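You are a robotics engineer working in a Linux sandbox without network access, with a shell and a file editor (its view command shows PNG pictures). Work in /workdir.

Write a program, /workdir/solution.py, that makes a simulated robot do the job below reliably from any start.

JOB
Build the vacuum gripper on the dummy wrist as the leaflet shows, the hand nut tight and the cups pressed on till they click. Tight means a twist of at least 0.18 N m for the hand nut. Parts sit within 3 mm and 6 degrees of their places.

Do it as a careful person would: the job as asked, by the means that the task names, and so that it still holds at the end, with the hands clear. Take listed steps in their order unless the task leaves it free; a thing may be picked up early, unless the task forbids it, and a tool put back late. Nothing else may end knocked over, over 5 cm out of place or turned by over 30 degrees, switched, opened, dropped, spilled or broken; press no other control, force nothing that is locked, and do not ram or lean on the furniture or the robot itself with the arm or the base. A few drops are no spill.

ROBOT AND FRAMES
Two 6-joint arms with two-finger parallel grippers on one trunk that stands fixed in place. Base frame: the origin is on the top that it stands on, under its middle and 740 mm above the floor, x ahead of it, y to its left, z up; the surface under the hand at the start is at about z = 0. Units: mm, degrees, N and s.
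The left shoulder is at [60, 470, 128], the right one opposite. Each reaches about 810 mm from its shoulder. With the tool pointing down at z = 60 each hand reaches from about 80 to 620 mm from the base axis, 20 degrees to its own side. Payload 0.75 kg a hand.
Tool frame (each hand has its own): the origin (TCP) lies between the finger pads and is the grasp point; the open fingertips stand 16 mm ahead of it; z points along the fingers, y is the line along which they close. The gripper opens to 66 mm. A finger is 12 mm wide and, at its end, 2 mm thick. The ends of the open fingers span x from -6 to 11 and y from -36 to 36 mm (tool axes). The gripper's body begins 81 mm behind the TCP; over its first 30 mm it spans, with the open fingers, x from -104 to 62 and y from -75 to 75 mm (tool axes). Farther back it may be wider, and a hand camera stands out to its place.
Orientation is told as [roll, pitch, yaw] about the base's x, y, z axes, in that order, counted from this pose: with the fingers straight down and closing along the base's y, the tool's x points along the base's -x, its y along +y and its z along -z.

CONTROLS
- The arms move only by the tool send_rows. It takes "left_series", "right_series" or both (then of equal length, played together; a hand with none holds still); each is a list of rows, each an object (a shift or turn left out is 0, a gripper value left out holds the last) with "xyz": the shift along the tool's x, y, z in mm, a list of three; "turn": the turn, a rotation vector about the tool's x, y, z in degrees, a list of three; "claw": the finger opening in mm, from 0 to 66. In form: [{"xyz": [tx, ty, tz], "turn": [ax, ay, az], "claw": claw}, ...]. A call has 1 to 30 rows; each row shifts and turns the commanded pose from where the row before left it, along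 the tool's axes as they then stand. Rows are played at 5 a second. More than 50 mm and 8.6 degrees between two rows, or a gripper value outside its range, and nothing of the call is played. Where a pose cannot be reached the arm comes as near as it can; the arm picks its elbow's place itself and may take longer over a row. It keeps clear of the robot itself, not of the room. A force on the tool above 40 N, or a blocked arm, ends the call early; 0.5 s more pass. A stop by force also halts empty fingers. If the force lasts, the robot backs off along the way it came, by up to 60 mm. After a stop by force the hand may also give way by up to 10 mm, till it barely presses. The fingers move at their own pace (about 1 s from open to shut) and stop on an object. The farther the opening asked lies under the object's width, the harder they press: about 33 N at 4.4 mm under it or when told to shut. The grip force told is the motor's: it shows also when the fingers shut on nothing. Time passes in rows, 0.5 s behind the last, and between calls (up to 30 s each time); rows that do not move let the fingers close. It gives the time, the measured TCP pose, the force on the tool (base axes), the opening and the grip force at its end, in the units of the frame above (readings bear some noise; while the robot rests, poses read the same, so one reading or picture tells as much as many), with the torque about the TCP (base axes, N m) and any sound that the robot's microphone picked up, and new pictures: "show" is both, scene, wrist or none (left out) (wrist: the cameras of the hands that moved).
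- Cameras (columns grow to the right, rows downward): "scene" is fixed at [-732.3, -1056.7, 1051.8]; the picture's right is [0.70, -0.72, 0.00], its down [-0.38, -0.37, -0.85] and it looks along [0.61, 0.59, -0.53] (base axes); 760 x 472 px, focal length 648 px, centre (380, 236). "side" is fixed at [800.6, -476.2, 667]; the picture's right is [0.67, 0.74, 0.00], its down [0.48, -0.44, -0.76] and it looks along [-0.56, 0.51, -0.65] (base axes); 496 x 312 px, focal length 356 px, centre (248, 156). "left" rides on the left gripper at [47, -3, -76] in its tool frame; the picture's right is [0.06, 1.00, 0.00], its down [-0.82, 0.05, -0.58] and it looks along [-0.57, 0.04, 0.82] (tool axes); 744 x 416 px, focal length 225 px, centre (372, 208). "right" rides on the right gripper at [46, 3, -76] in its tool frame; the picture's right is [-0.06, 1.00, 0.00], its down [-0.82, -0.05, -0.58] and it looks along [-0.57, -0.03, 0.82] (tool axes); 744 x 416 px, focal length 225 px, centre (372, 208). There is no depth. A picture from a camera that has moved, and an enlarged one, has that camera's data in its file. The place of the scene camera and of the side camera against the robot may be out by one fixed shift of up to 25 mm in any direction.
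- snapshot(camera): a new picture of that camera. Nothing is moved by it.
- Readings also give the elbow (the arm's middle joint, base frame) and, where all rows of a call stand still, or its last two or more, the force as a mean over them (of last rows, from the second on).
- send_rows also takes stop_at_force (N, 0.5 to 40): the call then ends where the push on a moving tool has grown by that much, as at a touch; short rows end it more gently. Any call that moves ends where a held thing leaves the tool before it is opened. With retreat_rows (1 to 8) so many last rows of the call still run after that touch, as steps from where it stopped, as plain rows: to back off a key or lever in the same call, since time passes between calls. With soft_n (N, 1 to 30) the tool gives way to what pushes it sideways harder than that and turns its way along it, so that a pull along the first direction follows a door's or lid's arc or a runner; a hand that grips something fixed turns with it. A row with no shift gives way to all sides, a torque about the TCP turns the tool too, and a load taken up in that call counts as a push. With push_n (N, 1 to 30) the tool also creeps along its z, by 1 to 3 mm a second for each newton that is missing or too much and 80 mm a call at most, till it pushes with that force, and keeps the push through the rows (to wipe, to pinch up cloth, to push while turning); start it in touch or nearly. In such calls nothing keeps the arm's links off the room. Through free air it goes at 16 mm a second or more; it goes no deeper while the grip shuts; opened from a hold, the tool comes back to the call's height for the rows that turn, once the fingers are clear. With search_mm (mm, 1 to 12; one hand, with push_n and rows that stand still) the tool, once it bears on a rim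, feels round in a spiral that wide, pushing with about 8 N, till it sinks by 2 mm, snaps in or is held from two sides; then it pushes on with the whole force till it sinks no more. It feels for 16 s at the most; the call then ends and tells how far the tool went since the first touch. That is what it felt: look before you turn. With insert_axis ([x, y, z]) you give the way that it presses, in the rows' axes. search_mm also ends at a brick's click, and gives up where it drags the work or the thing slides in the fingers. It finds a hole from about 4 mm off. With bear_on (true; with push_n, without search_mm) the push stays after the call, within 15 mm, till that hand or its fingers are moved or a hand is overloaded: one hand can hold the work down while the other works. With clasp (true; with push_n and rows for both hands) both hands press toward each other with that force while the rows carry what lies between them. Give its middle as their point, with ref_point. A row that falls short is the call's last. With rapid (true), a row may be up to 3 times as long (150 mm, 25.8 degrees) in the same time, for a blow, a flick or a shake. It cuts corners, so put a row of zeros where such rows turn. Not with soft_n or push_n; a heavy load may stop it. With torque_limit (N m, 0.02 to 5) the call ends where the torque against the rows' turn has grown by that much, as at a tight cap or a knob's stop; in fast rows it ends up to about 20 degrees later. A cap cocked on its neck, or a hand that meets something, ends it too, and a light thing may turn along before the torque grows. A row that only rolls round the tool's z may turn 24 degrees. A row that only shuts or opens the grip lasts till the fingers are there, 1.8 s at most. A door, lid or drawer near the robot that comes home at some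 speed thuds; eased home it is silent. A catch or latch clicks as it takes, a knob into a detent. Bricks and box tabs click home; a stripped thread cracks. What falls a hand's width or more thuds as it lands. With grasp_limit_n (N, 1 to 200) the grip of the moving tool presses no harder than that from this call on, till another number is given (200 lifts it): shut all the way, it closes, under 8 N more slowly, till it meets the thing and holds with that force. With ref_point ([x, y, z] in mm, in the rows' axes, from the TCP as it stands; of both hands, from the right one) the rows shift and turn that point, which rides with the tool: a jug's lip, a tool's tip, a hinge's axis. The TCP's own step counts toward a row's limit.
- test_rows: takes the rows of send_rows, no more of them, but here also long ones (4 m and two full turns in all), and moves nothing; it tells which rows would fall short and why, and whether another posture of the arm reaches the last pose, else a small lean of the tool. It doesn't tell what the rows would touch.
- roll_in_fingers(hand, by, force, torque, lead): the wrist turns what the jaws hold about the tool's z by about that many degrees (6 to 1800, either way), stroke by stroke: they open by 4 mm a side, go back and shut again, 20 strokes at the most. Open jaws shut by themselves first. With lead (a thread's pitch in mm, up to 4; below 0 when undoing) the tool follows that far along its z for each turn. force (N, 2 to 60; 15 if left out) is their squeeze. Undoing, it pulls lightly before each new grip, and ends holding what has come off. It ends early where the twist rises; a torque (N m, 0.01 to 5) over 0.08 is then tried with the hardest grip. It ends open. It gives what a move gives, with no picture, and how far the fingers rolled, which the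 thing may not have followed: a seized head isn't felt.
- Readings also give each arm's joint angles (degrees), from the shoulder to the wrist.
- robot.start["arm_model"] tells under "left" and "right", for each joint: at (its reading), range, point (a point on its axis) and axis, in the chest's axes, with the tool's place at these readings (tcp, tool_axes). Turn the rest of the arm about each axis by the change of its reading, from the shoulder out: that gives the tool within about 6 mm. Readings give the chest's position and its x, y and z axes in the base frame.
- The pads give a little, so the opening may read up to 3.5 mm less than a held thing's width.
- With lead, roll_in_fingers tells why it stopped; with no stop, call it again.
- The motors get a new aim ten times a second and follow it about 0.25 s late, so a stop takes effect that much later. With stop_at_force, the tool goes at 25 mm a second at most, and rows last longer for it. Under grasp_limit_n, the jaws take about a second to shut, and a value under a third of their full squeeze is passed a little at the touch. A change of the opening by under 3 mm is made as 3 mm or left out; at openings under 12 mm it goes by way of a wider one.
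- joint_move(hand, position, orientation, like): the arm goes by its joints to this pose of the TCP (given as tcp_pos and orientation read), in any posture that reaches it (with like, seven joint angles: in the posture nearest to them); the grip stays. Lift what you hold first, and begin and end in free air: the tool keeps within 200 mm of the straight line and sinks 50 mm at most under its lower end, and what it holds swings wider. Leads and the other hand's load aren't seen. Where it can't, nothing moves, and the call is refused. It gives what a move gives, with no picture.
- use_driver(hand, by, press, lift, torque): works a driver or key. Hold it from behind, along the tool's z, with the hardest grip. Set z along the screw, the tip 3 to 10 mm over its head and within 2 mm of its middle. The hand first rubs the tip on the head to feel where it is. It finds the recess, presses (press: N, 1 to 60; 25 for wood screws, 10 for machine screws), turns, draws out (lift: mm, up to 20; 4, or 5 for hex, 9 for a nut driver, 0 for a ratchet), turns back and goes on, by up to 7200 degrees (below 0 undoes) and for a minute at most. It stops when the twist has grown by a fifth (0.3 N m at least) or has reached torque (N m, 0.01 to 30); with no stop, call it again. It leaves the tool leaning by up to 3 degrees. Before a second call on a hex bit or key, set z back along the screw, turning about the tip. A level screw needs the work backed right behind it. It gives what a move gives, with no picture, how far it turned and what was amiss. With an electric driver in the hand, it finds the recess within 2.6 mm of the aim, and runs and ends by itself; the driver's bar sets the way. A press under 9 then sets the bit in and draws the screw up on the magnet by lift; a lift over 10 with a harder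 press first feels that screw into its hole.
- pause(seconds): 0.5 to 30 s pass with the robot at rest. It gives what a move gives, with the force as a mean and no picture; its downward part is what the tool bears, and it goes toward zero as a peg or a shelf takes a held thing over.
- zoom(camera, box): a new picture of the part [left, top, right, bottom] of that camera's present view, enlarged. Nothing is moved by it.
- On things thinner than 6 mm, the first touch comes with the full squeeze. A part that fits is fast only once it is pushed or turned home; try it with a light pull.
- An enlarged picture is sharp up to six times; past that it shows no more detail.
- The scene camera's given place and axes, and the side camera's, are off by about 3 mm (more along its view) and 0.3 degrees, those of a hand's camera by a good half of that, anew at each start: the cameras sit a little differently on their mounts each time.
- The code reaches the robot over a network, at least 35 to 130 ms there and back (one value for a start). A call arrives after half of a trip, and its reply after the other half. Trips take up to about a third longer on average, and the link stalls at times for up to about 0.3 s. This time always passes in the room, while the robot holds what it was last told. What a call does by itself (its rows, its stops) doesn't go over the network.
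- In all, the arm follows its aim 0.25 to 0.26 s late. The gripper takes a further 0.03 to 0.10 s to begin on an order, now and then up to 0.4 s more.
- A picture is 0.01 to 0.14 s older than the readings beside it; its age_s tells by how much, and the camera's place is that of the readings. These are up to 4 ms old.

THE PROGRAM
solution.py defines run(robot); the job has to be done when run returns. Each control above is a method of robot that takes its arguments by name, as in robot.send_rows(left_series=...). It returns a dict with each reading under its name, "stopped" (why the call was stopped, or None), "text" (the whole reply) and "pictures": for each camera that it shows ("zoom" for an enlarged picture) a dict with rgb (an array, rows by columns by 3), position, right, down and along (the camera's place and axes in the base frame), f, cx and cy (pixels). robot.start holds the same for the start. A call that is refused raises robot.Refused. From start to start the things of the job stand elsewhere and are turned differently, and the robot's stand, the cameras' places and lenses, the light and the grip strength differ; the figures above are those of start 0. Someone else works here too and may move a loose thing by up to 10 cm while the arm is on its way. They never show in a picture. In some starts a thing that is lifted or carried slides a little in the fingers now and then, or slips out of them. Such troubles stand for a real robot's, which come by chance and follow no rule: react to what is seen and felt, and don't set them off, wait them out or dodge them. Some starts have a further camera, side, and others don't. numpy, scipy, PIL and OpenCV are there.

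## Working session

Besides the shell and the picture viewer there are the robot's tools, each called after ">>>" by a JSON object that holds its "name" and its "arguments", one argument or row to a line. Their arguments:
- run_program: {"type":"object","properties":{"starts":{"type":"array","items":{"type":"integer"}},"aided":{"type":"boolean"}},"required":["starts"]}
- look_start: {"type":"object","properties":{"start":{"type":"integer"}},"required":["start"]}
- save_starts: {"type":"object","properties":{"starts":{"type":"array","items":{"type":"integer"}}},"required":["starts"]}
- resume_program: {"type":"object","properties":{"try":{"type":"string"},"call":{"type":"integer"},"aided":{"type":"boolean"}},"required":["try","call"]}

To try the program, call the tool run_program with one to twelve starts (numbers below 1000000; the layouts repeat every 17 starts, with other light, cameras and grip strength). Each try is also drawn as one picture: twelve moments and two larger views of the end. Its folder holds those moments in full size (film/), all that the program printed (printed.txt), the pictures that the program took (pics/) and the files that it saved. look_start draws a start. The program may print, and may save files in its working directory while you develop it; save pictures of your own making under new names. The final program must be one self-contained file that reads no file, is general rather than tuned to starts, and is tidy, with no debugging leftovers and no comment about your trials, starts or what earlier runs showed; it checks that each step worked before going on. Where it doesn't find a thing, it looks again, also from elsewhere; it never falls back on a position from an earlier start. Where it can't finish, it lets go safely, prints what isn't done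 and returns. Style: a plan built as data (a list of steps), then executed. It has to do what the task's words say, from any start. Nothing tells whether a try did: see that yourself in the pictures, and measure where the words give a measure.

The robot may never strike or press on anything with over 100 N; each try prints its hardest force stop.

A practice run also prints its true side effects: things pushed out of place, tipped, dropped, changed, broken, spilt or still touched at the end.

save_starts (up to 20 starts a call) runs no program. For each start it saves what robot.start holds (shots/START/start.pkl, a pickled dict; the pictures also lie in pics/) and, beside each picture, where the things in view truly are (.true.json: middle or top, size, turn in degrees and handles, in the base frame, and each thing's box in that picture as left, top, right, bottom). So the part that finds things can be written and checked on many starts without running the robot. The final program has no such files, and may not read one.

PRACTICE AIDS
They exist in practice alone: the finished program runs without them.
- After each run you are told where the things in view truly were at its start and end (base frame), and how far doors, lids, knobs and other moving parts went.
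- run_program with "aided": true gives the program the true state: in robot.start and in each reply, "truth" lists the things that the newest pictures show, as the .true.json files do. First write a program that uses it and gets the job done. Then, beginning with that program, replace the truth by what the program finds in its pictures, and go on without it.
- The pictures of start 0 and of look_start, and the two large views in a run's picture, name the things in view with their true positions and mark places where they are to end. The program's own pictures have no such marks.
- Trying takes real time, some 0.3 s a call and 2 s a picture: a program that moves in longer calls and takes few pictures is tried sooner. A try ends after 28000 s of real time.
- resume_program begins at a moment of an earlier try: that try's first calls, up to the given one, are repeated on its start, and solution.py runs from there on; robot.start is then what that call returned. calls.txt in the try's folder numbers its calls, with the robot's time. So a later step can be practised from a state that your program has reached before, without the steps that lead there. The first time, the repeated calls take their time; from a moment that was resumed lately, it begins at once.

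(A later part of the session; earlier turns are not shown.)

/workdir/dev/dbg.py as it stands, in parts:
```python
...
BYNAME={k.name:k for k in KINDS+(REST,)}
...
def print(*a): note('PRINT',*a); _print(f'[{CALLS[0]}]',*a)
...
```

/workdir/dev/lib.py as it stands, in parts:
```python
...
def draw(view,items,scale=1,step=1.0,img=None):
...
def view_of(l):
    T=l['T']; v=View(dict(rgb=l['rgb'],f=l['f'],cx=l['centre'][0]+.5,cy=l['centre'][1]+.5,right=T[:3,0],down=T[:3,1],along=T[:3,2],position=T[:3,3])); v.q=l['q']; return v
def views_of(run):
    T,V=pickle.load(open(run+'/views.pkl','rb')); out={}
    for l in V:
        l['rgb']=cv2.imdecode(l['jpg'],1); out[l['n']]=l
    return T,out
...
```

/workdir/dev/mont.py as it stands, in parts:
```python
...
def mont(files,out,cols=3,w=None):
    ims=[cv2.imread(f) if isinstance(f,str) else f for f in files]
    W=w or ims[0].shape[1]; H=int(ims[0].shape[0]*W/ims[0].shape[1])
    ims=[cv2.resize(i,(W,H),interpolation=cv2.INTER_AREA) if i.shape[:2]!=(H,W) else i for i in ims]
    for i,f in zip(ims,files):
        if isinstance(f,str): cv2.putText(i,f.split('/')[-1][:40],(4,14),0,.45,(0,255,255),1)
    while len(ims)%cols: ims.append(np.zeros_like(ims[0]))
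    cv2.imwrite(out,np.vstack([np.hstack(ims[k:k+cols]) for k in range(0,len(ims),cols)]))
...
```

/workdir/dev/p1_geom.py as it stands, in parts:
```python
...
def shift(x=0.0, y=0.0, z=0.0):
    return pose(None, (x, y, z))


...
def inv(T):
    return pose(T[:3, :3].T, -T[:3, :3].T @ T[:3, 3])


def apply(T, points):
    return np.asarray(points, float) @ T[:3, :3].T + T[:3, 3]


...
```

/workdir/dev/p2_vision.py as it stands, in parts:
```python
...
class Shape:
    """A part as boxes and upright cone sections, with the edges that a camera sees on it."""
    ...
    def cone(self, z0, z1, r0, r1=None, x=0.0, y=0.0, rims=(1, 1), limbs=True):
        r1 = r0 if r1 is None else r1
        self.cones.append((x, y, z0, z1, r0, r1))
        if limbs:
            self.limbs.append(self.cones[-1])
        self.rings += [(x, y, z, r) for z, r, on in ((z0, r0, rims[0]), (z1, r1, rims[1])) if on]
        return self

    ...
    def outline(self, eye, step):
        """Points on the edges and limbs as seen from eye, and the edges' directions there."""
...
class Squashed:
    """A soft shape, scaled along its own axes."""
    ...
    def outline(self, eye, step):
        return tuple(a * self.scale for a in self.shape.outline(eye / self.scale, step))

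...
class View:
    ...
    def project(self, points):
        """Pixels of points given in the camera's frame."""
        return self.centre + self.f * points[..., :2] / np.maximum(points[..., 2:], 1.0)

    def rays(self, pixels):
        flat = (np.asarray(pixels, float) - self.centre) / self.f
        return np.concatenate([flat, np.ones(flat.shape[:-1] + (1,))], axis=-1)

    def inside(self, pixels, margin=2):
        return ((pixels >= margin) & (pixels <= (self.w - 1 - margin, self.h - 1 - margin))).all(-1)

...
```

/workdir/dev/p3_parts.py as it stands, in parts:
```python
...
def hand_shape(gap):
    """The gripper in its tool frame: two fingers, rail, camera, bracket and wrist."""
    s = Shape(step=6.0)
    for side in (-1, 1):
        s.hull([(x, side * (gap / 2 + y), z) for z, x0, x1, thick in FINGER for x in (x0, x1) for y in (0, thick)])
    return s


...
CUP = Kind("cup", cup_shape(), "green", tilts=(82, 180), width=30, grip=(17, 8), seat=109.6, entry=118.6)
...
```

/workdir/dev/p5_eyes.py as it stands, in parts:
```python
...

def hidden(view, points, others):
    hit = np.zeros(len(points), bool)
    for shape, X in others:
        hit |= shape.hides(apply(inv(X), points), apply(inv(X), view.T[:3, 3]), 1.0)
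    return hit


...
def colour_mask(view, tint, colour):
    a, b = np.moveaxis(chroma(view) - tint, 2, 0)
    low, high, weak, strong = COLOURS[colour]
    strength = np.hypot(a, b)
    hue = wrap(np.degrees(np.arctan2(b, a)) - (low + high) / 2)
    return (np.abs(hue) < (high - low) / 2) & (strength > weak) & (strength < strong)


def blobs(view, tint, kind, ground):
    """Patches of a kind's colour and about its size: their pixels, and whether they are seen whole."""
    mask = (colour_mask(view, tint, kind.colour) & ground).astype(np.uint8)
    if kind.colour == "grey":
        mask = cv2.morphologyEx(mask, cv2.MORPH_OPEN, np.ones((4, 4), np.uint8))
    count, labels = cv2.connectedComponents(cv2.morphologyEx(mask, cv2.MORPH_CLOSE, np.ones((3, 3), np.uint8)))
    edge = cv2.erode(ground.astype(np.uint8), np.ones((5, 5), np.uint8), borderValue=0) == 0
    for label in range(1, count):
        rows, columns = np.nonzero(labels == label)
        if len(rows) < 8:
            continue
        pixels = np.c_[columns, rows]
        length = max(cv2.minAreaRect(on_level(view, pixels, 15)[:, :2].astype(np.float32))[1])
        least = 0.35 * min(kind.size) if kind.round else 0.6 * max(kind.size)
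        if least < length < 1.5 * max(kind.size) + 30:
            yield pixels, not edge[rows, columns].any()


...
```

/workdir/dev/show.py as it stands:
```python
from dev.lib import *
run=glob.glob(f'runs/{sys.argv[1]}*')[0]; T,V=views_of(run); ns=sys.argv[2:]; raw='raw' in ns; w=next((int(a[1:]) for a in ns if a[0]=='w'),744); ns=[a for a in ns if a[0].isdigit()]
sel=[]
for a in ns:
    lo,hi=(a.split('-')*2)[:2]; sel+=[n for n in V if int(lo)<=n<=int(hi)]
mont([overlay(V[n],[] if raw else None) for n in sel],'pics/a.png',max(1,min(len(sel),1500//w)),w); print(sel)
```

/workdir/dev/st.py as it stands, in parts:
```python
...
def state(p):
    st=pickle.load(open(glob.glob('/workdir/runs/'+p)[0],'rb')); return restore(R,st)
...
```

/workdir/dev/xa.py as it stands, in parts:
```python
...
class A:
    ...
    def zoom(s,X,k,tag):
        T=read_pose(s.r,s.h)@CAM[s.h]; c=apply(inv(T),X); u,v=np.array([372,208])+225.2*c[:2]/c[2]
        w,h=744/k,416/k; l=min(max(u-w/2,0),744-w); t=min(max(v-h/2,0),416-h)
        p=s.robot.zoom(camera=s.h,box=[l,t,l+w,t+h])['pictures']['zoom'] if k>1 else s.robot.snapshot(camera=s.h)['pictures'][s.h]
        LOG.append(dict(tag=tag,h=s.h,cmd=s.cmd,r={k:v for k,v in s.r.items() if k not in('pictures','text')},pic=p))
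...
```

```bash
cd /workdir && W=150 dev/lg 027_start201 '^.159' 22 | grep -v 'fit build\|push_n.: 4'; echo ...; W=150 dev/lg 027_start201 '^.311' 22| grep -v 'fit build\|push_n.: 4'; echo ...;  W=190 dev/lg 027_start201 'STATE cup-47' 75 | grep -v 'fit build\|push_n.: 4\|fit cup score 0.[0-6]' | cut -c1-150 | head -52
```

```text
[165] settled in 3 off [-0.29 0.71 46.45 0.18 0.06 -0.14] F [-1.3 1.1 -3.7] gap 35.9
[167] pressed [ 1. -1.9 -45.5] at (200.4 -118.3 58.9 | 89.4 tilt 0.2) F [-1. 4.8 4.6] gap 35.9 rest [0. 0.2 0.1] [ 0.3 -1.7 -1.6]
[170] fit manifold score 0.88 n 176 (199.6 -117.2 59.3 | 89.7 tilt 0.1) moved [-0.2 0.1 1.3 0. -0.1 -0.3]
[170] STATE stem+87
[170] TAKE stem right slant 0 0 cost 1.7 room 41.1 (124.2 -360.9 -0.6 | 0.1 tilt 0.3) q [ 60. -32. 159. -0. 54. -0.] [72. 23. 81. 0. 75. -3.]
[174] fit stem score 0.86 n 191 (125.1 -361.1 1.3 | -0.0 tilt 0.3) moved [ 0.9 -0.3 2. 0.4 -0.3 -0.1]
[177] settled in 0 off [-1.03 -0.77 6.04 -0.59 0.39 0.25] F [0.4 0.1 1.3] gap 24.5
[179] gap 8.6
[181] fit stem score 0.83 n 117 (199.2 -30.9 101.4 | 75.2 tilt 0.7) moved [-0.7 1.2 0. 0.3 0. 0.2]
[188] settled in 3 off [-0.61 -3.59 12.08 -1.12 0.1 0.14] F [-0.7 -1.8 -0.4] gap 8.4
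[190] pressed [ 1.8 4.5 -16.6] at (200.7 -29.5 64.0 | 75.3 tilt 0.4) F [0.7 1.2 7.5] gap 8.6 rest [0.2 0.5 0.1] [1.1 4.4 5.2]
[193] fit stem score 0.84 n 160 (201.2 -30.4 68.3 | 89.8 tilt 0.3) moved [-0. -1.6 -0.3 -0.2 -0.2 -0.1]
[193] STATE stem+47
[193] TAKE stem right slant 0 0 cost 1.7 room 22.2 (335.0 -43.2 -0.1 | -0.0 tilt 0.3) q [57. 36. 73. -0. 70. -3.] [71. 16. 92. 0. 71. -4.]
[196] fit stem score 0.86 n 189 (334.1 -44.6 -0.7 | 0.0 tilt 0.3) moved [-1. -1.4 -0.5 -0.1 -0.1 0. ]
[200] settled in 1 off [ 0.46 0.9 0.88 -0.02 -0.59 -0.02] F [-1.7 -2.5 0.3] gap 24.5
[202] gap 8.6
[204] fit stem score 0.82 n 95 (194.6 -71.8 86.3 | 75.2 tilt 0.6) moved [ 1.3 0.2 0.1 -0.7 -0.6 0.3]
...
[312] pressed [ -0.9 -3.2 -25.7] at (197.5 -121.3 98.9 | -90.3 tilt 0.8) F [0.2 0.8 4.5] gap 25.6 rest [0.1 0.1 0.1] [ 0.8 0.5 -1.4]
[313] {'push_n': 9, 'search_mm': 3} t 601.7 went: [-2.2, 3.5, -15.6] / it sank and bears again, or is held from two sides [cmd=meas]
[314] pressed [ -2. 1.7 -15.8] at (195.6 -119.6 83.2 | -90.4 tilt 3.2) F [-2. 4.1 2.9] gap 25.6 rest [ 0. -0. 0.1] [ 0.9 -0.6 -1.1]
[317] fit clamp strip score 0.90 n 192 (196.5 -118.5 85.3 | 89.7 tilt 0.1) moved [-1.2 1.3 1.2 -0.1 0.1 -0.3]
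[317] STATE hand_nut
[317] TAKE hand nut right slant 1 0 cost 3.0 room 29.9 (8.3 -203.9 0.3 | 0.0 tilt 0.6) q [ 101. -1. 135. 1. 46. -155.] [ 69. 7. 103. 0. 69. -21.]
[323] fit hand nut score 0.91 n 147 (5.5 -203.4 2.3 | -0.5 tilt 0.3) moved [-2.8 0.6 2. 0. -0.3 -0.5]
[326] settled in 0 off [-0.69 0.87 0.4 -0.02 0.04 0.21] F [-0.7 0.9 1.8] gap 42.9
[328] gap 26.6
[331] fit hand nut score 0.88 n 114 (195.9 -116.8 116.5 | 88.9 tilt 0.4) moved [ 0.2 -0.7 0.7 -0.3 -0.3 -1. ]
[338] settled in 3 off [-0.05 -0.82 8.54 -0.04 0.63 0.19] F [0. 0. 0.] gap 26.6
[340] pressed [ 1.2 0.6 -2.6] at (198.5 -117.6 97.7 | 89.0 tilt 0.5) F [ 0.2 -2.1 11.4] gap 26.4 rest [-0. -0.1 0. ] [-0.3 1.2 -3. ]
[342] roll q6 154 False tw -0.01 (198.9 -116.9 96.5 | -86.2 tilt 0.9) gap 26.2
[346] roll q6 -155 False tw 0.01 (199.2 -116.6 98.5 | -137.0 tilt 1.3) gap 38.2
[349] {'torque_limit': 0.12} t 668.6 
[349] roll q6 154 False tw 0.04 (199.1 -117.7 97.2 | -86.2 tilt 1.7) gap 26.8
[351] roll q6 -155 False tw 0.03 (199.2 -118.6 97.5 | -137.3 tilt 2.0) gap 37.8
[354] {'torque_limit': 0.12} t 680.1 
[354] roll q6 154 False tw 0.02 (199.1 -118.1 88.3 | -86.4 tilt 1.6) gap 26.8
...
[443] STATE cup-47
[443] TAKE cup right slant 0 0 cost 0.2 room 12.8 (85.8 -187.2 -1.5 | -0.0 tilt 0.4) q [ 85. 1. 131. 0. 48. -6.] [ 66. -1. 110. 0. 71. 6.]
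[446] fit cup score 0.87 n 101 (83.8 -188.4 0.3 | 0.3 tilt 0.6) moved [-2. -1.3 1.7 -0. 0.2 0.3]
[449] settled in 0 off [ 0.07 -0.12 -0.73 -0.17 0.15 -0.2 ] F [0.2 0.3 2.3] gap 43.9
[451] gap 17.5
[453] fit cup score 0.78 n 65 (197.8 -161.8 138.0 | 60.1 tilt 11.1) moved [ 2.6 0.7 3.4 0.1 -11.3 0.4]
[453] fit cup score 0.82 n 70 (196.3 -165.1 138.6 | 58.8 tilt 0.8) moved [-1. 0.3 4. -0. 0.6 -1. ]
[453] fit cup score 0.80 n 64 (196.7 -164.2 137.4 | 59.3 tilt 0.1) moved [ 0. 0.4 2.8 0. -0.1 -0.5]
[459] settled in 2 off [-0.04 -0.37 8.61 -0.48 0.28 -0.12] F [-0.1 -1.3 1.1] gap 25.5
[461] pressed [ 1.6 1.9 -2.3] at (197.9 -163.1 117.0 | 58.9 tilt 0.2) F [ 0.2 -1.1 5.8] gap 25.5 rest [ 0.1 -0.2 -0.1] [-0.8 -0.3 2.3]
[462] {'push_n': 9, 'search_mm': 3} t 852.1 went: [0.5, -0.4, -6.8] / it sank and bears again, or is held from two sides [cmd=meas]
[463] pressed [ 1.3 0.8 -7.5] at (199.3 -162.6 109.4 | 59.0 tilt 1.0) F [-1.6 -1.9 5.2] gap 25.3 rest [-0.1 -0.2 0.3] [-0.8 -2.1 4.1]
[464] {'push_n': 16} t 855.5 
[465] pressed [ 0.8 1.1 -1.6] at (200.0 -161.7 108.1 | 59.0 tilt 1.9) F [-3.7 -6.2 18.4] gap 25.3 rest [-0.1 -0.2 0.3] [-2.2 -2.6 5.2]
[466] {'push_n': 22} t 858.8 
[467] pressed [ 1.7 2.7 -2.1] at (201.6 -159.2 106.3 | 59.1 tilt 3.5) F [-4.6 -7.1 23.6] gap 24.1 rest [-0. -0.1 0.4] [-2.5 -2.9 4.8]
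[470] fit cup score 0.73 n 82 (202.8 -161.6 135.8 | 59.6 tilt 3.7) moved [ 6.3 0.3 3. 0.5 -3.7 0. ]
[470] fit cup score 0.72 n 70 (198.7 -167.7 134.0 | 59.6 tilt 1.4) moved [-1. 0.8 1.1 1.4 -0.5 0. ]
[474] settled in 0 off [-0.43 0.36 10.93 0.04 -0.05 -0.18] F [1.2 1. 2. ] gap 24.1
[476] pressed [ -0.2 -0. -10.8] at (195.4 -164.5 109.8 | 59.9 tilt 0.2) F [-1.8 -1.7 7. ] gap 24.1 rest [-0. -0.1 0.1] [-1.1 -0.8 1.1]
[477] {'push_n': 16} t 872.7 
[478] pressed [-0.2 1.6 -0.7] at (195.1 -163.1 109.2 | 59.8 tilt 1.1) F [-4.3 -6.5 15.2] gap 24.1 rest [-0.4 0.1 0.3] [-0.9 -1.3 2.7]
[479] {'push_n': 22} t 876.1 
[480] pressed [-0.3 3.6 -0.8] at (194.4 -159.4 108.7 | 60.0 tilt 2.6) F [-5.2 -6.7 23.9] gap 24.1 rest [-0.5 0.1 0.3] [-1.7 -2.2 1.8]
[481] {'push_n': 27} t 879.4 
[482] pressed [ 1. 6.4 -1.9] at (194.9 -152.9 107.1 | 59.8 tilt 5.2) F [-5.3 -4.8 30.5] gap 24.1 rest [ 0. -0.1 0.4] [-2. -1.6 3.1]
[485] fit cup score 0.70 n 68 (198.3 -157.2 138.3 | 60.2 tilt 6.5) moved [ 5.4 0.6 3.2 1.9 -6.3 0.6]
[490] settled in 0 off [-0.06 -0.79 10.93 -0.26 -0.16 0.15] F [-0.3 0.2 2.5] gap 23.9
[492] pressed [ 1.8 2.2 -13.9] at (198.2 -163.4 106.5 | 58.9 tilt 0.5) F [ 0.4 -0.3 5.4] gap 23.9 rest [0.2 0. 0.1] [0.5 0.9 1.1]
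[493] {'push_n': 16} t 897.0 
[494] pressed [ 4.1 5.4 -9.9] at (202.5 -158.0 96.6 | 58.3 tilt 3.0) F [-4.6 -8.8 16.8] gap 23.9 rest [ 0.1 -0.1 0.2] [-2. -3.2 3.7]
[497] fit cup score 0.75 n 143 (195.3 -168.0 136.5 | 58.4 tilt 2.4) moved [-3.1 -1. 2. -2. 0.6 -1.9]
[497] fit cup score 0.72 n 132 (194.7 -168.8 137.9 | 59.6 tilt 2.6) moved [-4.2 -0.9 3.5 -2.1 -1. -0.8]
[504] settled in 3 off [ 0.01 0.17 9.8 -0.21 0.18 0.08] F [-0.8 1.3 -0.4] gap 23.9
[506] pressed [ 1. 4.4 -10.3] at (196.6 -160.5 110.3 | 57.9 tilt 1.3) F [-0.5 1.2 6.2] gap 23.9 rest [0.1 0.2 0.2] [-0.1 0. 0.8]
[509] fit cup score 0.77 n 141 (192.8 -165.4 136.9 | 60.2 tilt 1.7) moved [-1.8 0.4 1.9 0.2 -1.4 0.2]
[509] fit cup score 0.74 n 133 (193.2 -165.3 136.8 | 60.0 tilt 1.7) moved [-1.6 0.1 1.8 -0.4 -1.5 0. ]
[509] fit cup score 0.73 n 126 (193.5 -165.2 136.6 | 59.3 tilt 1.5) moved [-1.4 -0.2 1.6 -0.9 -1.1 -0.7]
[514] settled in 1 off [ 0.39 -0.8 10.19 -0.12 0.13 -0.08] F [ 0.2 -1. -0.2] gap 23.9
[516] pressed [ 1.4 3.5 -9.8] at (197.0 -162.2 110.8 | 60.4 tilt 0.7) F [1.2 1.3 5.1] gap 23.9 rest [ 0.2 -0. 0.1] [-0.1 -0.4 -0.1]
[517] {'push_n': 16} t 925.9 
[518] pressed [ 4.2 9.8 -8.9] at (201.4 -152.4 102.0 | 60.2 tilt 3.8) F [-0.5 0.5 15.9] gap 24.1 rest [0.3 0.1 0.3] [-0.2 -0.8 -0.3]
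[521] fit cup score 0.76 n 150 (198.3 -168.0 131.8 | 57.3 tilt 5.4) moved [-3.7 -4.3 -2.1 -1.1 4.9 -2.4]
[521] fit cup score 0.70 n 147 (199.3 -167.4 131.4 | 56.9 tilt 5.7) moved [-2.7 -4.8 -2.6 -1.5 5.1 -2.8]
[521] fit cup score 0.73 n 139 (195.4 -165.5 130.9 | 58.9 tilt 3.0) moved [-3. -0.5 -3.1 -0.5 2.6 -0.8]
[526] settled in 1 off [-0.08 -0.22 9.78 -0.22 0.01 0.11] F [ 0.2 1. -0.1] gap 24.1
[528] pressed [ 0.6 0.2 -14.8] at (196.6 -164.5 104.0 | 56.4 tilt 0.0) F [-3.1 -0.2 4.3] gap 23.9 rest [-1.5 -0.8 -0.6] [ 0.2 1. -1.1]
[536] {'push_n': 6} t 949.4 
[537] pressed [ 1.2 -0.6 -17.4] at (192.0 -159.7 121.5 | -123.7 tilt 140.6) F [-0.7 -0.2 1.3] gap 12.2 rest [-0.2 -0.3 -0.2] [ 0.5 -0.8 -0.4]
[538] {'push_n': 18} t 951.8 stops so far: 1, the hardest at 47 N / the force on the tool passed its limit at 47 N (the readings are from after the st
[539] pressed [0.3 0.4 0. ] at (192.1 -159.6 121.3 | -124.0 tilt 139.1) F [-2.2 -2.6 3.6] gap 12.0 rest [-0.3 -0.4 1.2] [0.1 0.9 1.7]
[540] {'push_n': 24} t 954.2 stops so far: 2, the hardest at 47 N / the force on the tool passed its limit at 46 N (the readings are from after the st
```

```bash
cd /workdir && W=150 dev/lg 027_start201 '^.528' 12 | cut -c1-130; echo; W=150 dev/lg 027_start204 'STATE cup-87' 60 | grep -v 'fit build\|push_n.: 4\|fit cup score 0.[0-6]' | cut -c1-150 | head -36; dev/py dev/show.py 027_start201 453 470 485 497 521 531 raw w500
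```

```text
[528] pressed [ 0.6 0.2 -14.8] at (196.6 -164.5 104.0 | 56.4 tilt 0.0) F [-3.1 -0.2 4.3] gap 23.9 rest [-1.5 -0.8 -0.6] [ 0.2 1. -
[531] fit cup score 0.68 n 132 (190.2 -161.6 108.6 | 91.5 tilt 1.4) moved [ 2.9 5.7 -1. 1.3 0.3 1.9]
[536] {'push_n': 6} t 949.4 
[537] pressed [ 1.2 -0.6 -17.4] at (192.0 -159.7 121.5 | -123.7 tilt 140.6) F [-0.7 -0.2 1.3] gap 12.2 rest [-0.2 -0.3 -0.2] [ 0.5
[538] {'push_n': 18} t 951.8 stops so far: 1, the hardest at 47 N / the force on the tool passed its limit at 47 N (the readings a
[539] pressed [0.3 0.4 0. ] at (192.1 -159.6 121.3 | -124.0 tilt 139.1) F [-2.2 -2.6 3.6] gap 12.0 rest [-0.3 -0.4 1.2] [0.1 0.9 1
[540] {'push_n': 24} t 954.2 stops so far: 2, the hardest at 47 N / the force on the tool passed its limit at 46 N (the readings a
[541] pressed [1.2 1.2 0.3] at (193.0 -158.7 122.8 | -124.2 tilt 137.5) F [-2. -4. 3.2] gap 12.0 rest [-0.7 -0.4 0.9] [ 1.1 1. -0.
[542] {'push_n': 30} t 956.5 stops so far: 3, the hardest at 55 N / the force on the tool passed its limit at 55 N (the readings a
[543] pressed [ 0.4 1. -0.3] at (192.7 -158.1 123.3 | -124.7 tilt 136.1) F [-1.9 -2.1 2.8] gap 12.0 rest [-0.5 -1.2 -0.4] [-0.2 0.
[544] {} t 959.2 stops so far: 3, the hardest at 55 N
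[545] {} t 960.6 stops so far: 3, the hardest at 55 N

[425] STATE cup-87
[425] TAKE cup right slant 20 20 cost 4.2 room 10.0 (355.8 -41.0 -0.5 | -0.0 tilt 0.1) q [47. 43. 66. 20. 77. 72.] [44. 48. 56. 20. 72. 99.]
[428] fit cup score 0.84 n 79 (356.0 -40.0 0.8 | 0.1 tilt 0.1) moved [ 0.2 1. 1.3 0.1 -0.1 0.1]
[431] settled in 0 off [ 0.18 -0.04 -0.22 -0.13 0.08 0.01] F [0.8 0.1 1.9] gap 43.7
[433] gap 17.0
[435] fit cup score 0.76 n 47 (419.1 -21.1 32.3 | -61.3 tilt 0.6) moved [ 1.2 0.6 2.4 0. -0.7 -1.4]
[437] settled in 0 off [-1.15 0.43 2.85 -0.03 -0.12 0.01] F [0.6 0.1 1.2] gap 17.0
[442] fit cup score 0.84 n 79 (417.1 -19.3 0.3 | -0.1 tilt 0.6) moved [-1.8 0.2 0.3 0.1 0.6 -0.1]
[442] TAKE cup right slant 0 0 cost 0.8 room 20.2 (417.2 -19.4 0.1 | -0.0 tilt 0.0) q [52. 55. 41. 0. 84. 7.] [ 60. 25. 72. 0. 82. -31.]
[446] fit cup score 0.86 n 101 (417.4 -19.0 0.0 | -0.6 tilt 0.3) moved [ 0.2 0.4 -0. -0.3 0.1 -0.5]
[450] settled in 1 off [-1.23 0.18 -7.95 -0.04 0.61 0.03] F [-1.3 -2.1 1.8] gap 43.9
[452] gap 15.2
[454] fit cup score 0.77 n 77 (298.8 -56.8 137.0 | 91.5 tilt 0.8) moved [-1.1 0.7 1.4 0.3 0.7 0.7]
[458] settled in 0 off [-0.19 0.43 10.34 -0.01 -0.05 0.02] F [-0.1 0.1 2.2] gap 23.9
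[460] pressed [ 1.4 -0.2 -9.3] at (300.7 -58.0 110.6 | 91.2 tilt 0.1) F [-0.5 -3.2 5. ] gap 23.9 rest [ 0. -0.1 0.2] [-1.4 -2.8 1.5]
[461] {'push_n': 16} t 818.4 
[462] pressed [ 0.6 3. -2.6] at (301.2 -55.1 108.1 | 91.4 tilt 1.8) F [-2.8 -3.9 16. ] gap 23.9 rest [-0.2 -0. 0.3] [-1.1 -2.3 3.6]
[463] {'push_n': 22} t 821.9 
[464] pressed [ 0.7 2.4 -1.3] at (301.8 -52.7 107.2 | 91.4 tilt 4.0) F [-5.5 -8.8 22.3] gap 23.7 rest [-0.1 -0.1 0.5] [-1.8 -2.7 4.5]
[465] {'push_n': 27} t 825.4 
[466] pressed [ 0.6 4.8 -7.2] at (302.2 -48.1 100.5 | 91.6 tilt 6.6) F [ -6.3 -10.3 22. ] gap 21.4 rest [-0.2 -0.2 0.3] [-0.9 -3.1 3.7]
[469] fit cup score 0.72 n 78 (302.7 -56.5 136.2 | 90.3 tilt 5.1) moved [ 0.9 -3.1 2.5 -1.4 -4.8 -0. ]
[469] fit cup score 0.72 n 70 (298.3 -59.0 133.1 | 90.5 tilt 1.9) moved [-1.6 1.2 -0.6 1.2 -1.5 0.2]
[469] fit cup score 0.70 n 73 (298.1 -54.9 133.8 | 90.6 tilt 0.4) moved [2.5 1.4 0. 0.2 0.4 0.3]
[473] settled in 0 off [-0.64 0.37 12.22 -0.11 0.21 0.06] F [1.1 0.3 0.8] gap 21.4
[475] pressed [ -0.2 -0.2 -11.7] at (298.1 -58.0 110.1 | 90.7 tilt 0.3) F [-1.4 -2.7 4.4] gap 21.4 rest [ 0. -0.4 0.2] [-2.3 -3.3 -2.9]
[476] {'push_n': 16} t 840.3 
[477] pressed [ 0.2 2.5 -6.3] at (298.3 -56.0 104.1 | 90.6 tilt 1.1) F [-2.4 -3.9 16.2] gap 21.2 rest [-0.2 -0.3 -0.5] [-1. -2.7 -1.1]
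[478] {} t 842.2 heard: thud
[486] PRINT fit the cup at -87 mm: the cup is not at its place
[507] TAKE cup right slant 32 52 cost 6.1 room 11.7 (266.2 -241.9 13.4 | -54.8 tilt 83.9) q [ 24. 10. 128. 38. 57. 51.] [ 82. 30. 104. -42. 82. 142.]
[514] settled in 0 off [ 0.72 -0.58 0.55 -0.08 -0.24 0.02] F [0.4 0. 1.6] gap 44.2
[516] gap 18.4
[519] fit cup score 0.73 n 127 (239.2 -158.6 32.4 | -38.5 tilt 4.9) moved [-1.2 0.1 2.1 1. -5.2 1.1]
[519] fit cup score 0.77 n 118 (240.1 -159.4 32.3 | -38.9 tilt 5.1) moved [ 0. 0.1 2. 1.3 -5.2 0.7]
[519] fit cup score 0.73 n 109 (241.0 -160.5 32.1 | -39.6 tilt 5.3) moved [ 1.5 -0.2 1.9 1.3 -5.5 0. ]
[453, 470, 485, 497, 521, 531]
```

View /workdir/pics/a.png

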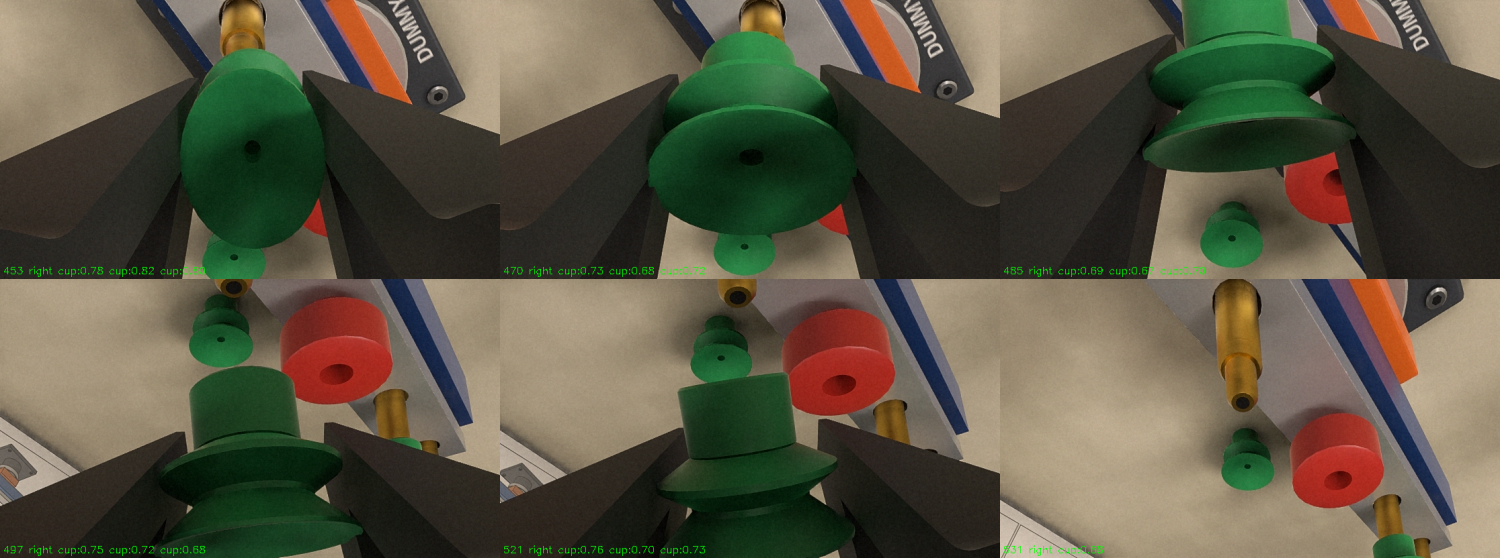

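```bash
cd /workdir && cat > /tmp/a.py <<'E'
from dev.lib import *
T,V=views_of('runs/027_start209')
ims=[]
B=Shape(step=6).cone(0,12,112).cone(12,75,72).cone(75,160,62)
for n in (35,63,68):
    n=max(k for k in V if k<=n); v=view_of(V[n])
    ims.append(draw(v,[(B,inv(v.T)@shift(60,s*470,0)) for s in (1,-1)],1,6))
mont(ims[:2],'pics/a.png',2,744)
E
dev/py /tmp/a.py
```

```text
(no output)
```

View /workdir/pics/a.png

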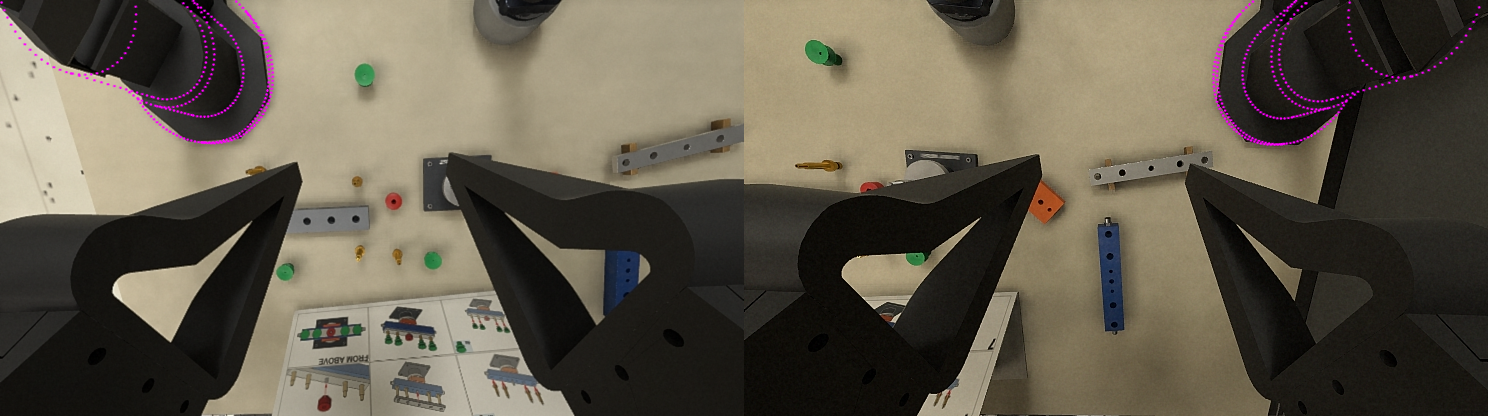

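```bash
cd /workdir && ls pics | head -50; ls runs | head -30; ls runs/002*/pics runs/003*/pics | head -40
```

```text
a.png
b.png
cal_adapter.png
cal_cup.png
cal_manifold.png
cal_nut.png
cal_stem.png
cal_strip.png
cal_wrist.png
fing.png
hand.png
lay.png
m.png
s0.png
scene_0.png
scene_9.png
side_0.png
side_9.png
002_start16
003_start16
004_start0
005_start0
006_start12
006_start2
006_start3
006_start5
007_start0
007_start12
007_start7
008_start0
008_start12
009_start6
010_start6
011_start0
012_start104
012_start107
012_start111
012_start115
012_start116
012_start117
013_start0
013_start104
014_start0
015_start0
016_start0
017_start0
018_start0
019_start0
runs/002_start16/pics:
000_left.json
000_left.png
000_right.json
000_right.png
000_scene.json
000_scene.png
000_side.json
000_side.png
001_zoom.json
001_zoom.png
002_zoom.json
002_zoom.png
003_zoom.json
003_zoom.png
005_left.json
005_left.png
006_zoom.json
006_zoom.png

runs/003_start16/pics:
000_left.json
000_left.png
000_right.json
000_right.png
000_scene.json
000_scene.png
000_side.json
000_side.png
002_zoom.json
002_zoom.png
003_zoom.json
003_zoom.png
004_zoom.json
004_zoom.png
005_zoom.json
005_zoom.png
006_zoom.json
006_zoom.png
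007_zoom.json
```

```bash
cd /workdir && python3 - <<'E'
import cv2,glob,numpy as np,sys
sys.path.insert(0,'.')
from dev.mont import mont
fs=sorted(glob.glob('runs/003_start16/pics/*zoom.png'))[:8]
mont([cv2.imread(f) for f in fs],'pics/a.png',3,500); print(fs)
E
```

```text
['runs/003_start16/pics/002_zoom.png', 'runs/003_start16/pics/003_zoom.png', 'runs/003_start16/pics/004_zoom.png', 'runs/003_start16/pics/005_zoom.png', 'runs/003_start16/pics/006_zoom.png', 'runs/003_start16/pics/007_zoom.png', 'runs/003_start16/pics/008_zoom.png', 'runs/003_start16/pics/009_zoom.png']
```

View /workdir/pics/a.png

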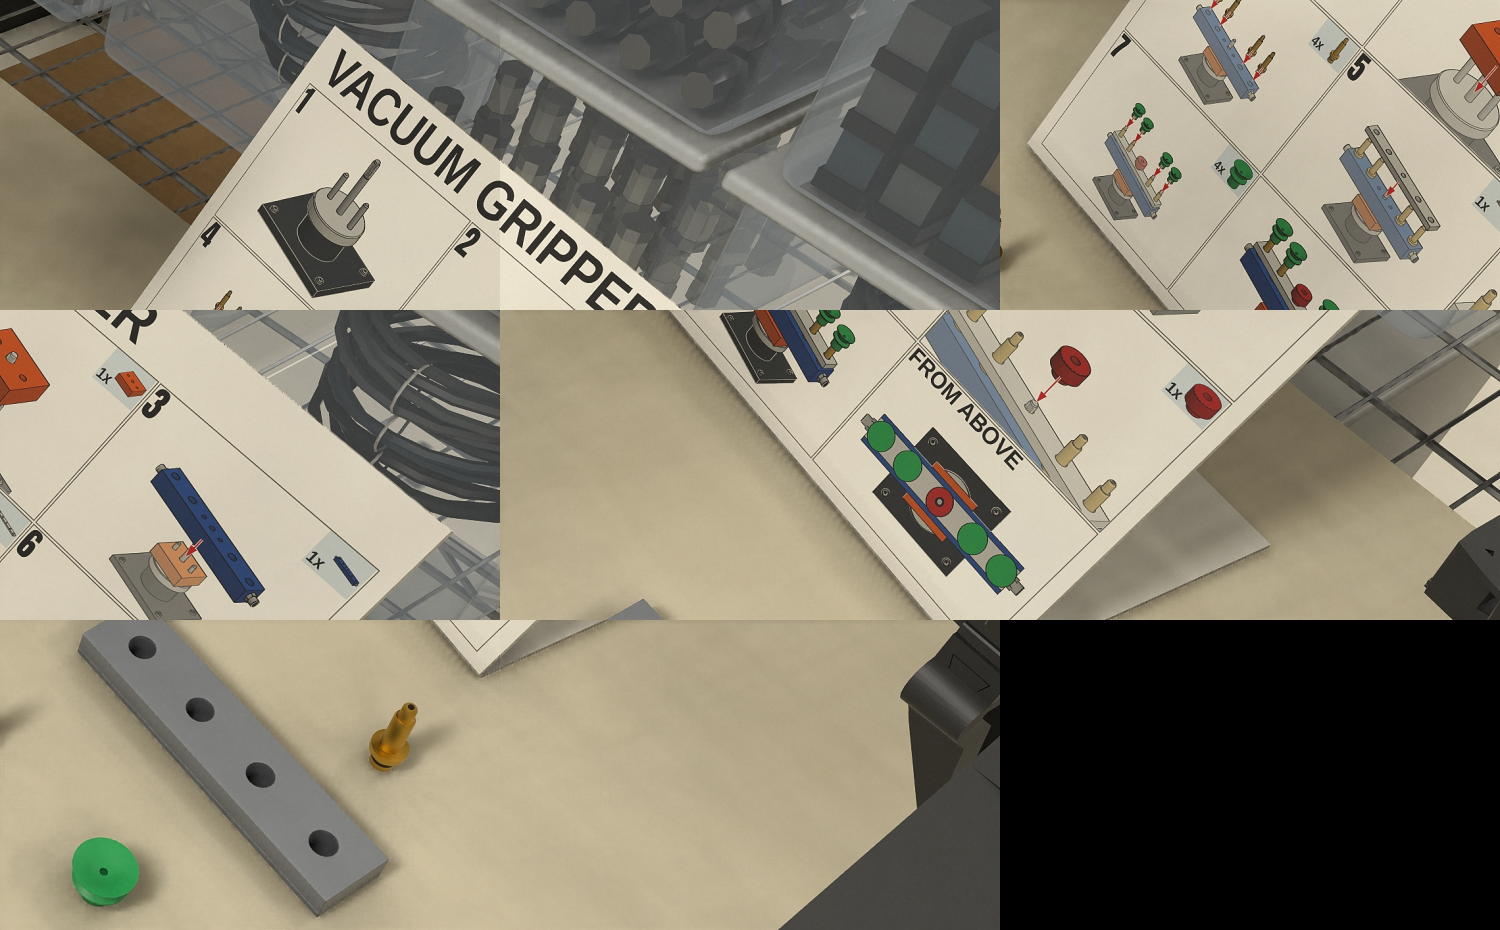

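```bash
cd /workdir && python3 - <<'E'
s=open('dev/p5_eyes.py').read()
s=s.replace('''def blobs(view''','''def colour_match(view, tint, colour, shape, X, hand):
    """How well a fitted shape covers the patch of its colour in the picture, from 0 to 1."""
    if colour == "grey":
        return 1.0
    eye = view.T[:3, 3]
    rim = view.project(apply(inv(view.T) @ X, shape.outline(apply(inv(X), eye), 4.0)[0]))
    margin = 0.12 * np.ptp(rim, axis=0)
    ticks = np.linspace(rim.min(0) - margin, rim.max(0) + margin, 60)
    pixels = np.stack(np.meshgrid(*ticks.T), -1).reshape(-1, 2)
    pixels = pixels[view.inside(pixels, 0)].astype(int)
    far = apply(view.T, 2000 * view.rays(pixels))
    free = ~hidden(view, far, [hand])
    covered = hidden(view, far[free], [(shape, X)], 0.0)
    coloured = colour_mask(view, tint, colour)[pixels[free, 1], pixels[free, 0]]
    return (covered & coloured).sum() / max((covered | coloured).sum(), 1)


def blobs(view''')
s=s.replace('def hidden(view, points, others):','def hidden(view, points, others, grow=1.0):').replace('view.T[:3, 3]), 1.0)','view.T[:3, 3]), grow)')
open('dev/p5_eyes.py','w').write(s)
E
cat > /tmp/a.py <<'E'
from dev.st import *
res=collections.defaultdict(list)
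for r in sorted(glob.glob('runs/027_*'))+['runs/026_start0','runs/026_start15']:
    j=state(r[5:]+'/state_clear_the_site.pkl'); T,V=views_of(r)
    for n,l in V.items():
        fs=[(i,f) for i,f in enumerate(l['fits']) if f[0] in BYNAME and BYNAME[f[0]].colour!='grey']
        if not fs: continue
        i,f=max(fs,key=lambda f:f[1][1])
        if f[1]<0.58: continue
        k=BYNAME[f[0]]; v=view_of(l); X=v.T@f[2]; sh=k.shape
        held=np.linalg.norm((inv(l['tool'])@X)[:3,3])<45 and l['gap']<k.width+2
        if k is CUP and held: sh=Squashed(sh,(1,min(1,(l['gap']+(2,3.5,5)[i%3])/30),1))
        m=colour_match(v,j.tint[l['h']],k.colour,sh,X,(hand_shape(round(l['gap'])),l['tool']))
        res[k.name,'held' if held else 'seated' if X[2,3]>35 else 'loose'].append((m,f[1],r[14:],n))
for k,a in sorted(res.items()):
    a.sort(); print(k,len(a),'median %.2f/%.2f'%(np.median([x[0] for x in a]),np.median([x[1] for x in a])),'|',' '.join('%.2f/%.2f@%s:%d'%x for x in a[:9 if k[0] in('cup',) else 4]))
E
time dev/py /tmp/a.py
```

```text
('adapter', 'held') 9 median 0.90/0.91 | 0.80/0.91@15:103 0.83/0.90@203:88 0.86/0.91@0:99 0.87/0.91@204:99
('adapter', 'loose') 21 median 0.96/0.92 | 0.78/0.88@200:96 0.87/0.92@207:80 0.92/0.91@203:81 0.93/0.90@0:92
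('adapter', 'seated') 9 median 0.89/0.89 | 0.86/0.90@204:108 0.87/0.90@203:97 0.87/0.91@0:110 0.88/0.84@15:116
('cup', 'held') 81 median 0.97/0.82 | 0.37/0.77@204:519 0.49/0.70@201:485 0.60/0.69@208:425 0.61/0.76@201:521 0.65/0.77@201:509 0.67/0.75@201:497 0.67/0.68@201:486 0.71/0.72@204:469 0.74/0.73@201:470
('cup', 'loose') 147 median 0.99/0.86 | 0.60/0.69@204:511 0.94/0.66@204:496 0.95/0.87@201:607 0.96/0.70@203:53 0.96/0.71@208:46 0.97/0.77@209:45 0.97/0.87@204:526 0.97/0.88@200:45 0.97/0.84@200:52
('cup', 'seated') 31 median 0.98/0.86 | 0.00/0.59@204:482 0.00/0.61@201:553 0.00/0.63@201:549 0.00/0.68@201:557 0.13/0.68@201:531 0.87/0.86@0:429 0.90/0.89@15:372 0.91/0.89@200:416 0.96/0.86@203:342
('hand nut', 'held') 18 median 0.97/0.88 | 0.89/0.84@203:253 0.91/0.89@208:273 0.93/0.87@209:87 0.95/0.88@207:274
('hand nut', 'loose') 101 median 0.64/0.63 | 0.02/0.68@209:73 0.47/0.61@207:802 0.48/0.59@207:428 0.52/0.61@207:742
('hand nut', 'seated') 9 median 0.96/0.90 | 0.94/0.90@0:348 0.95/0.89@205:346 0.96/0.88@208:327 0.96/0.90@204:334
('manifold', 'held') 10 median 0.91/0.87 | 0.89/0.88@203:108 0.90/0.87@205:132 0.90/0.86@15:126 0.90/0.88@204:118
('manifold', 'loose') 19 median 0.93/0.93 | 0.83/0.95@207:36 0.88/0.95@0:36 0.88/0.95@204:36 0.89/0.84@15:52
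('manifold', 'seated') 9 median 0.89/0.92 | 0.87/0.89@207:124 0.88/0.90@208:125 0.89/0.90@200:138 0.89/0.93@15:137
('stem', 'held') 46 median 0.78/0.83 | 0.66/0.82@201:204 0.68/0.83@201:181 0.69/0.82@208:171 0.69/0.80@200:168
('stem', 'loose') 98 median 0.82/0.85 | 0.67/0.82@203:37 0.72/0.76@200:50 0.74/0.79@209:36 0.74/0.80@15:38
('stem', 'seated') 36 median 0.63/0.84 | 0.58/0.84@200:177 0.58/0.83@15:177 0.58/0.84@208:180 0.59/0.84@208:202
real	0m23.450s
user	0m22.647s
sys	0m0.873s
```

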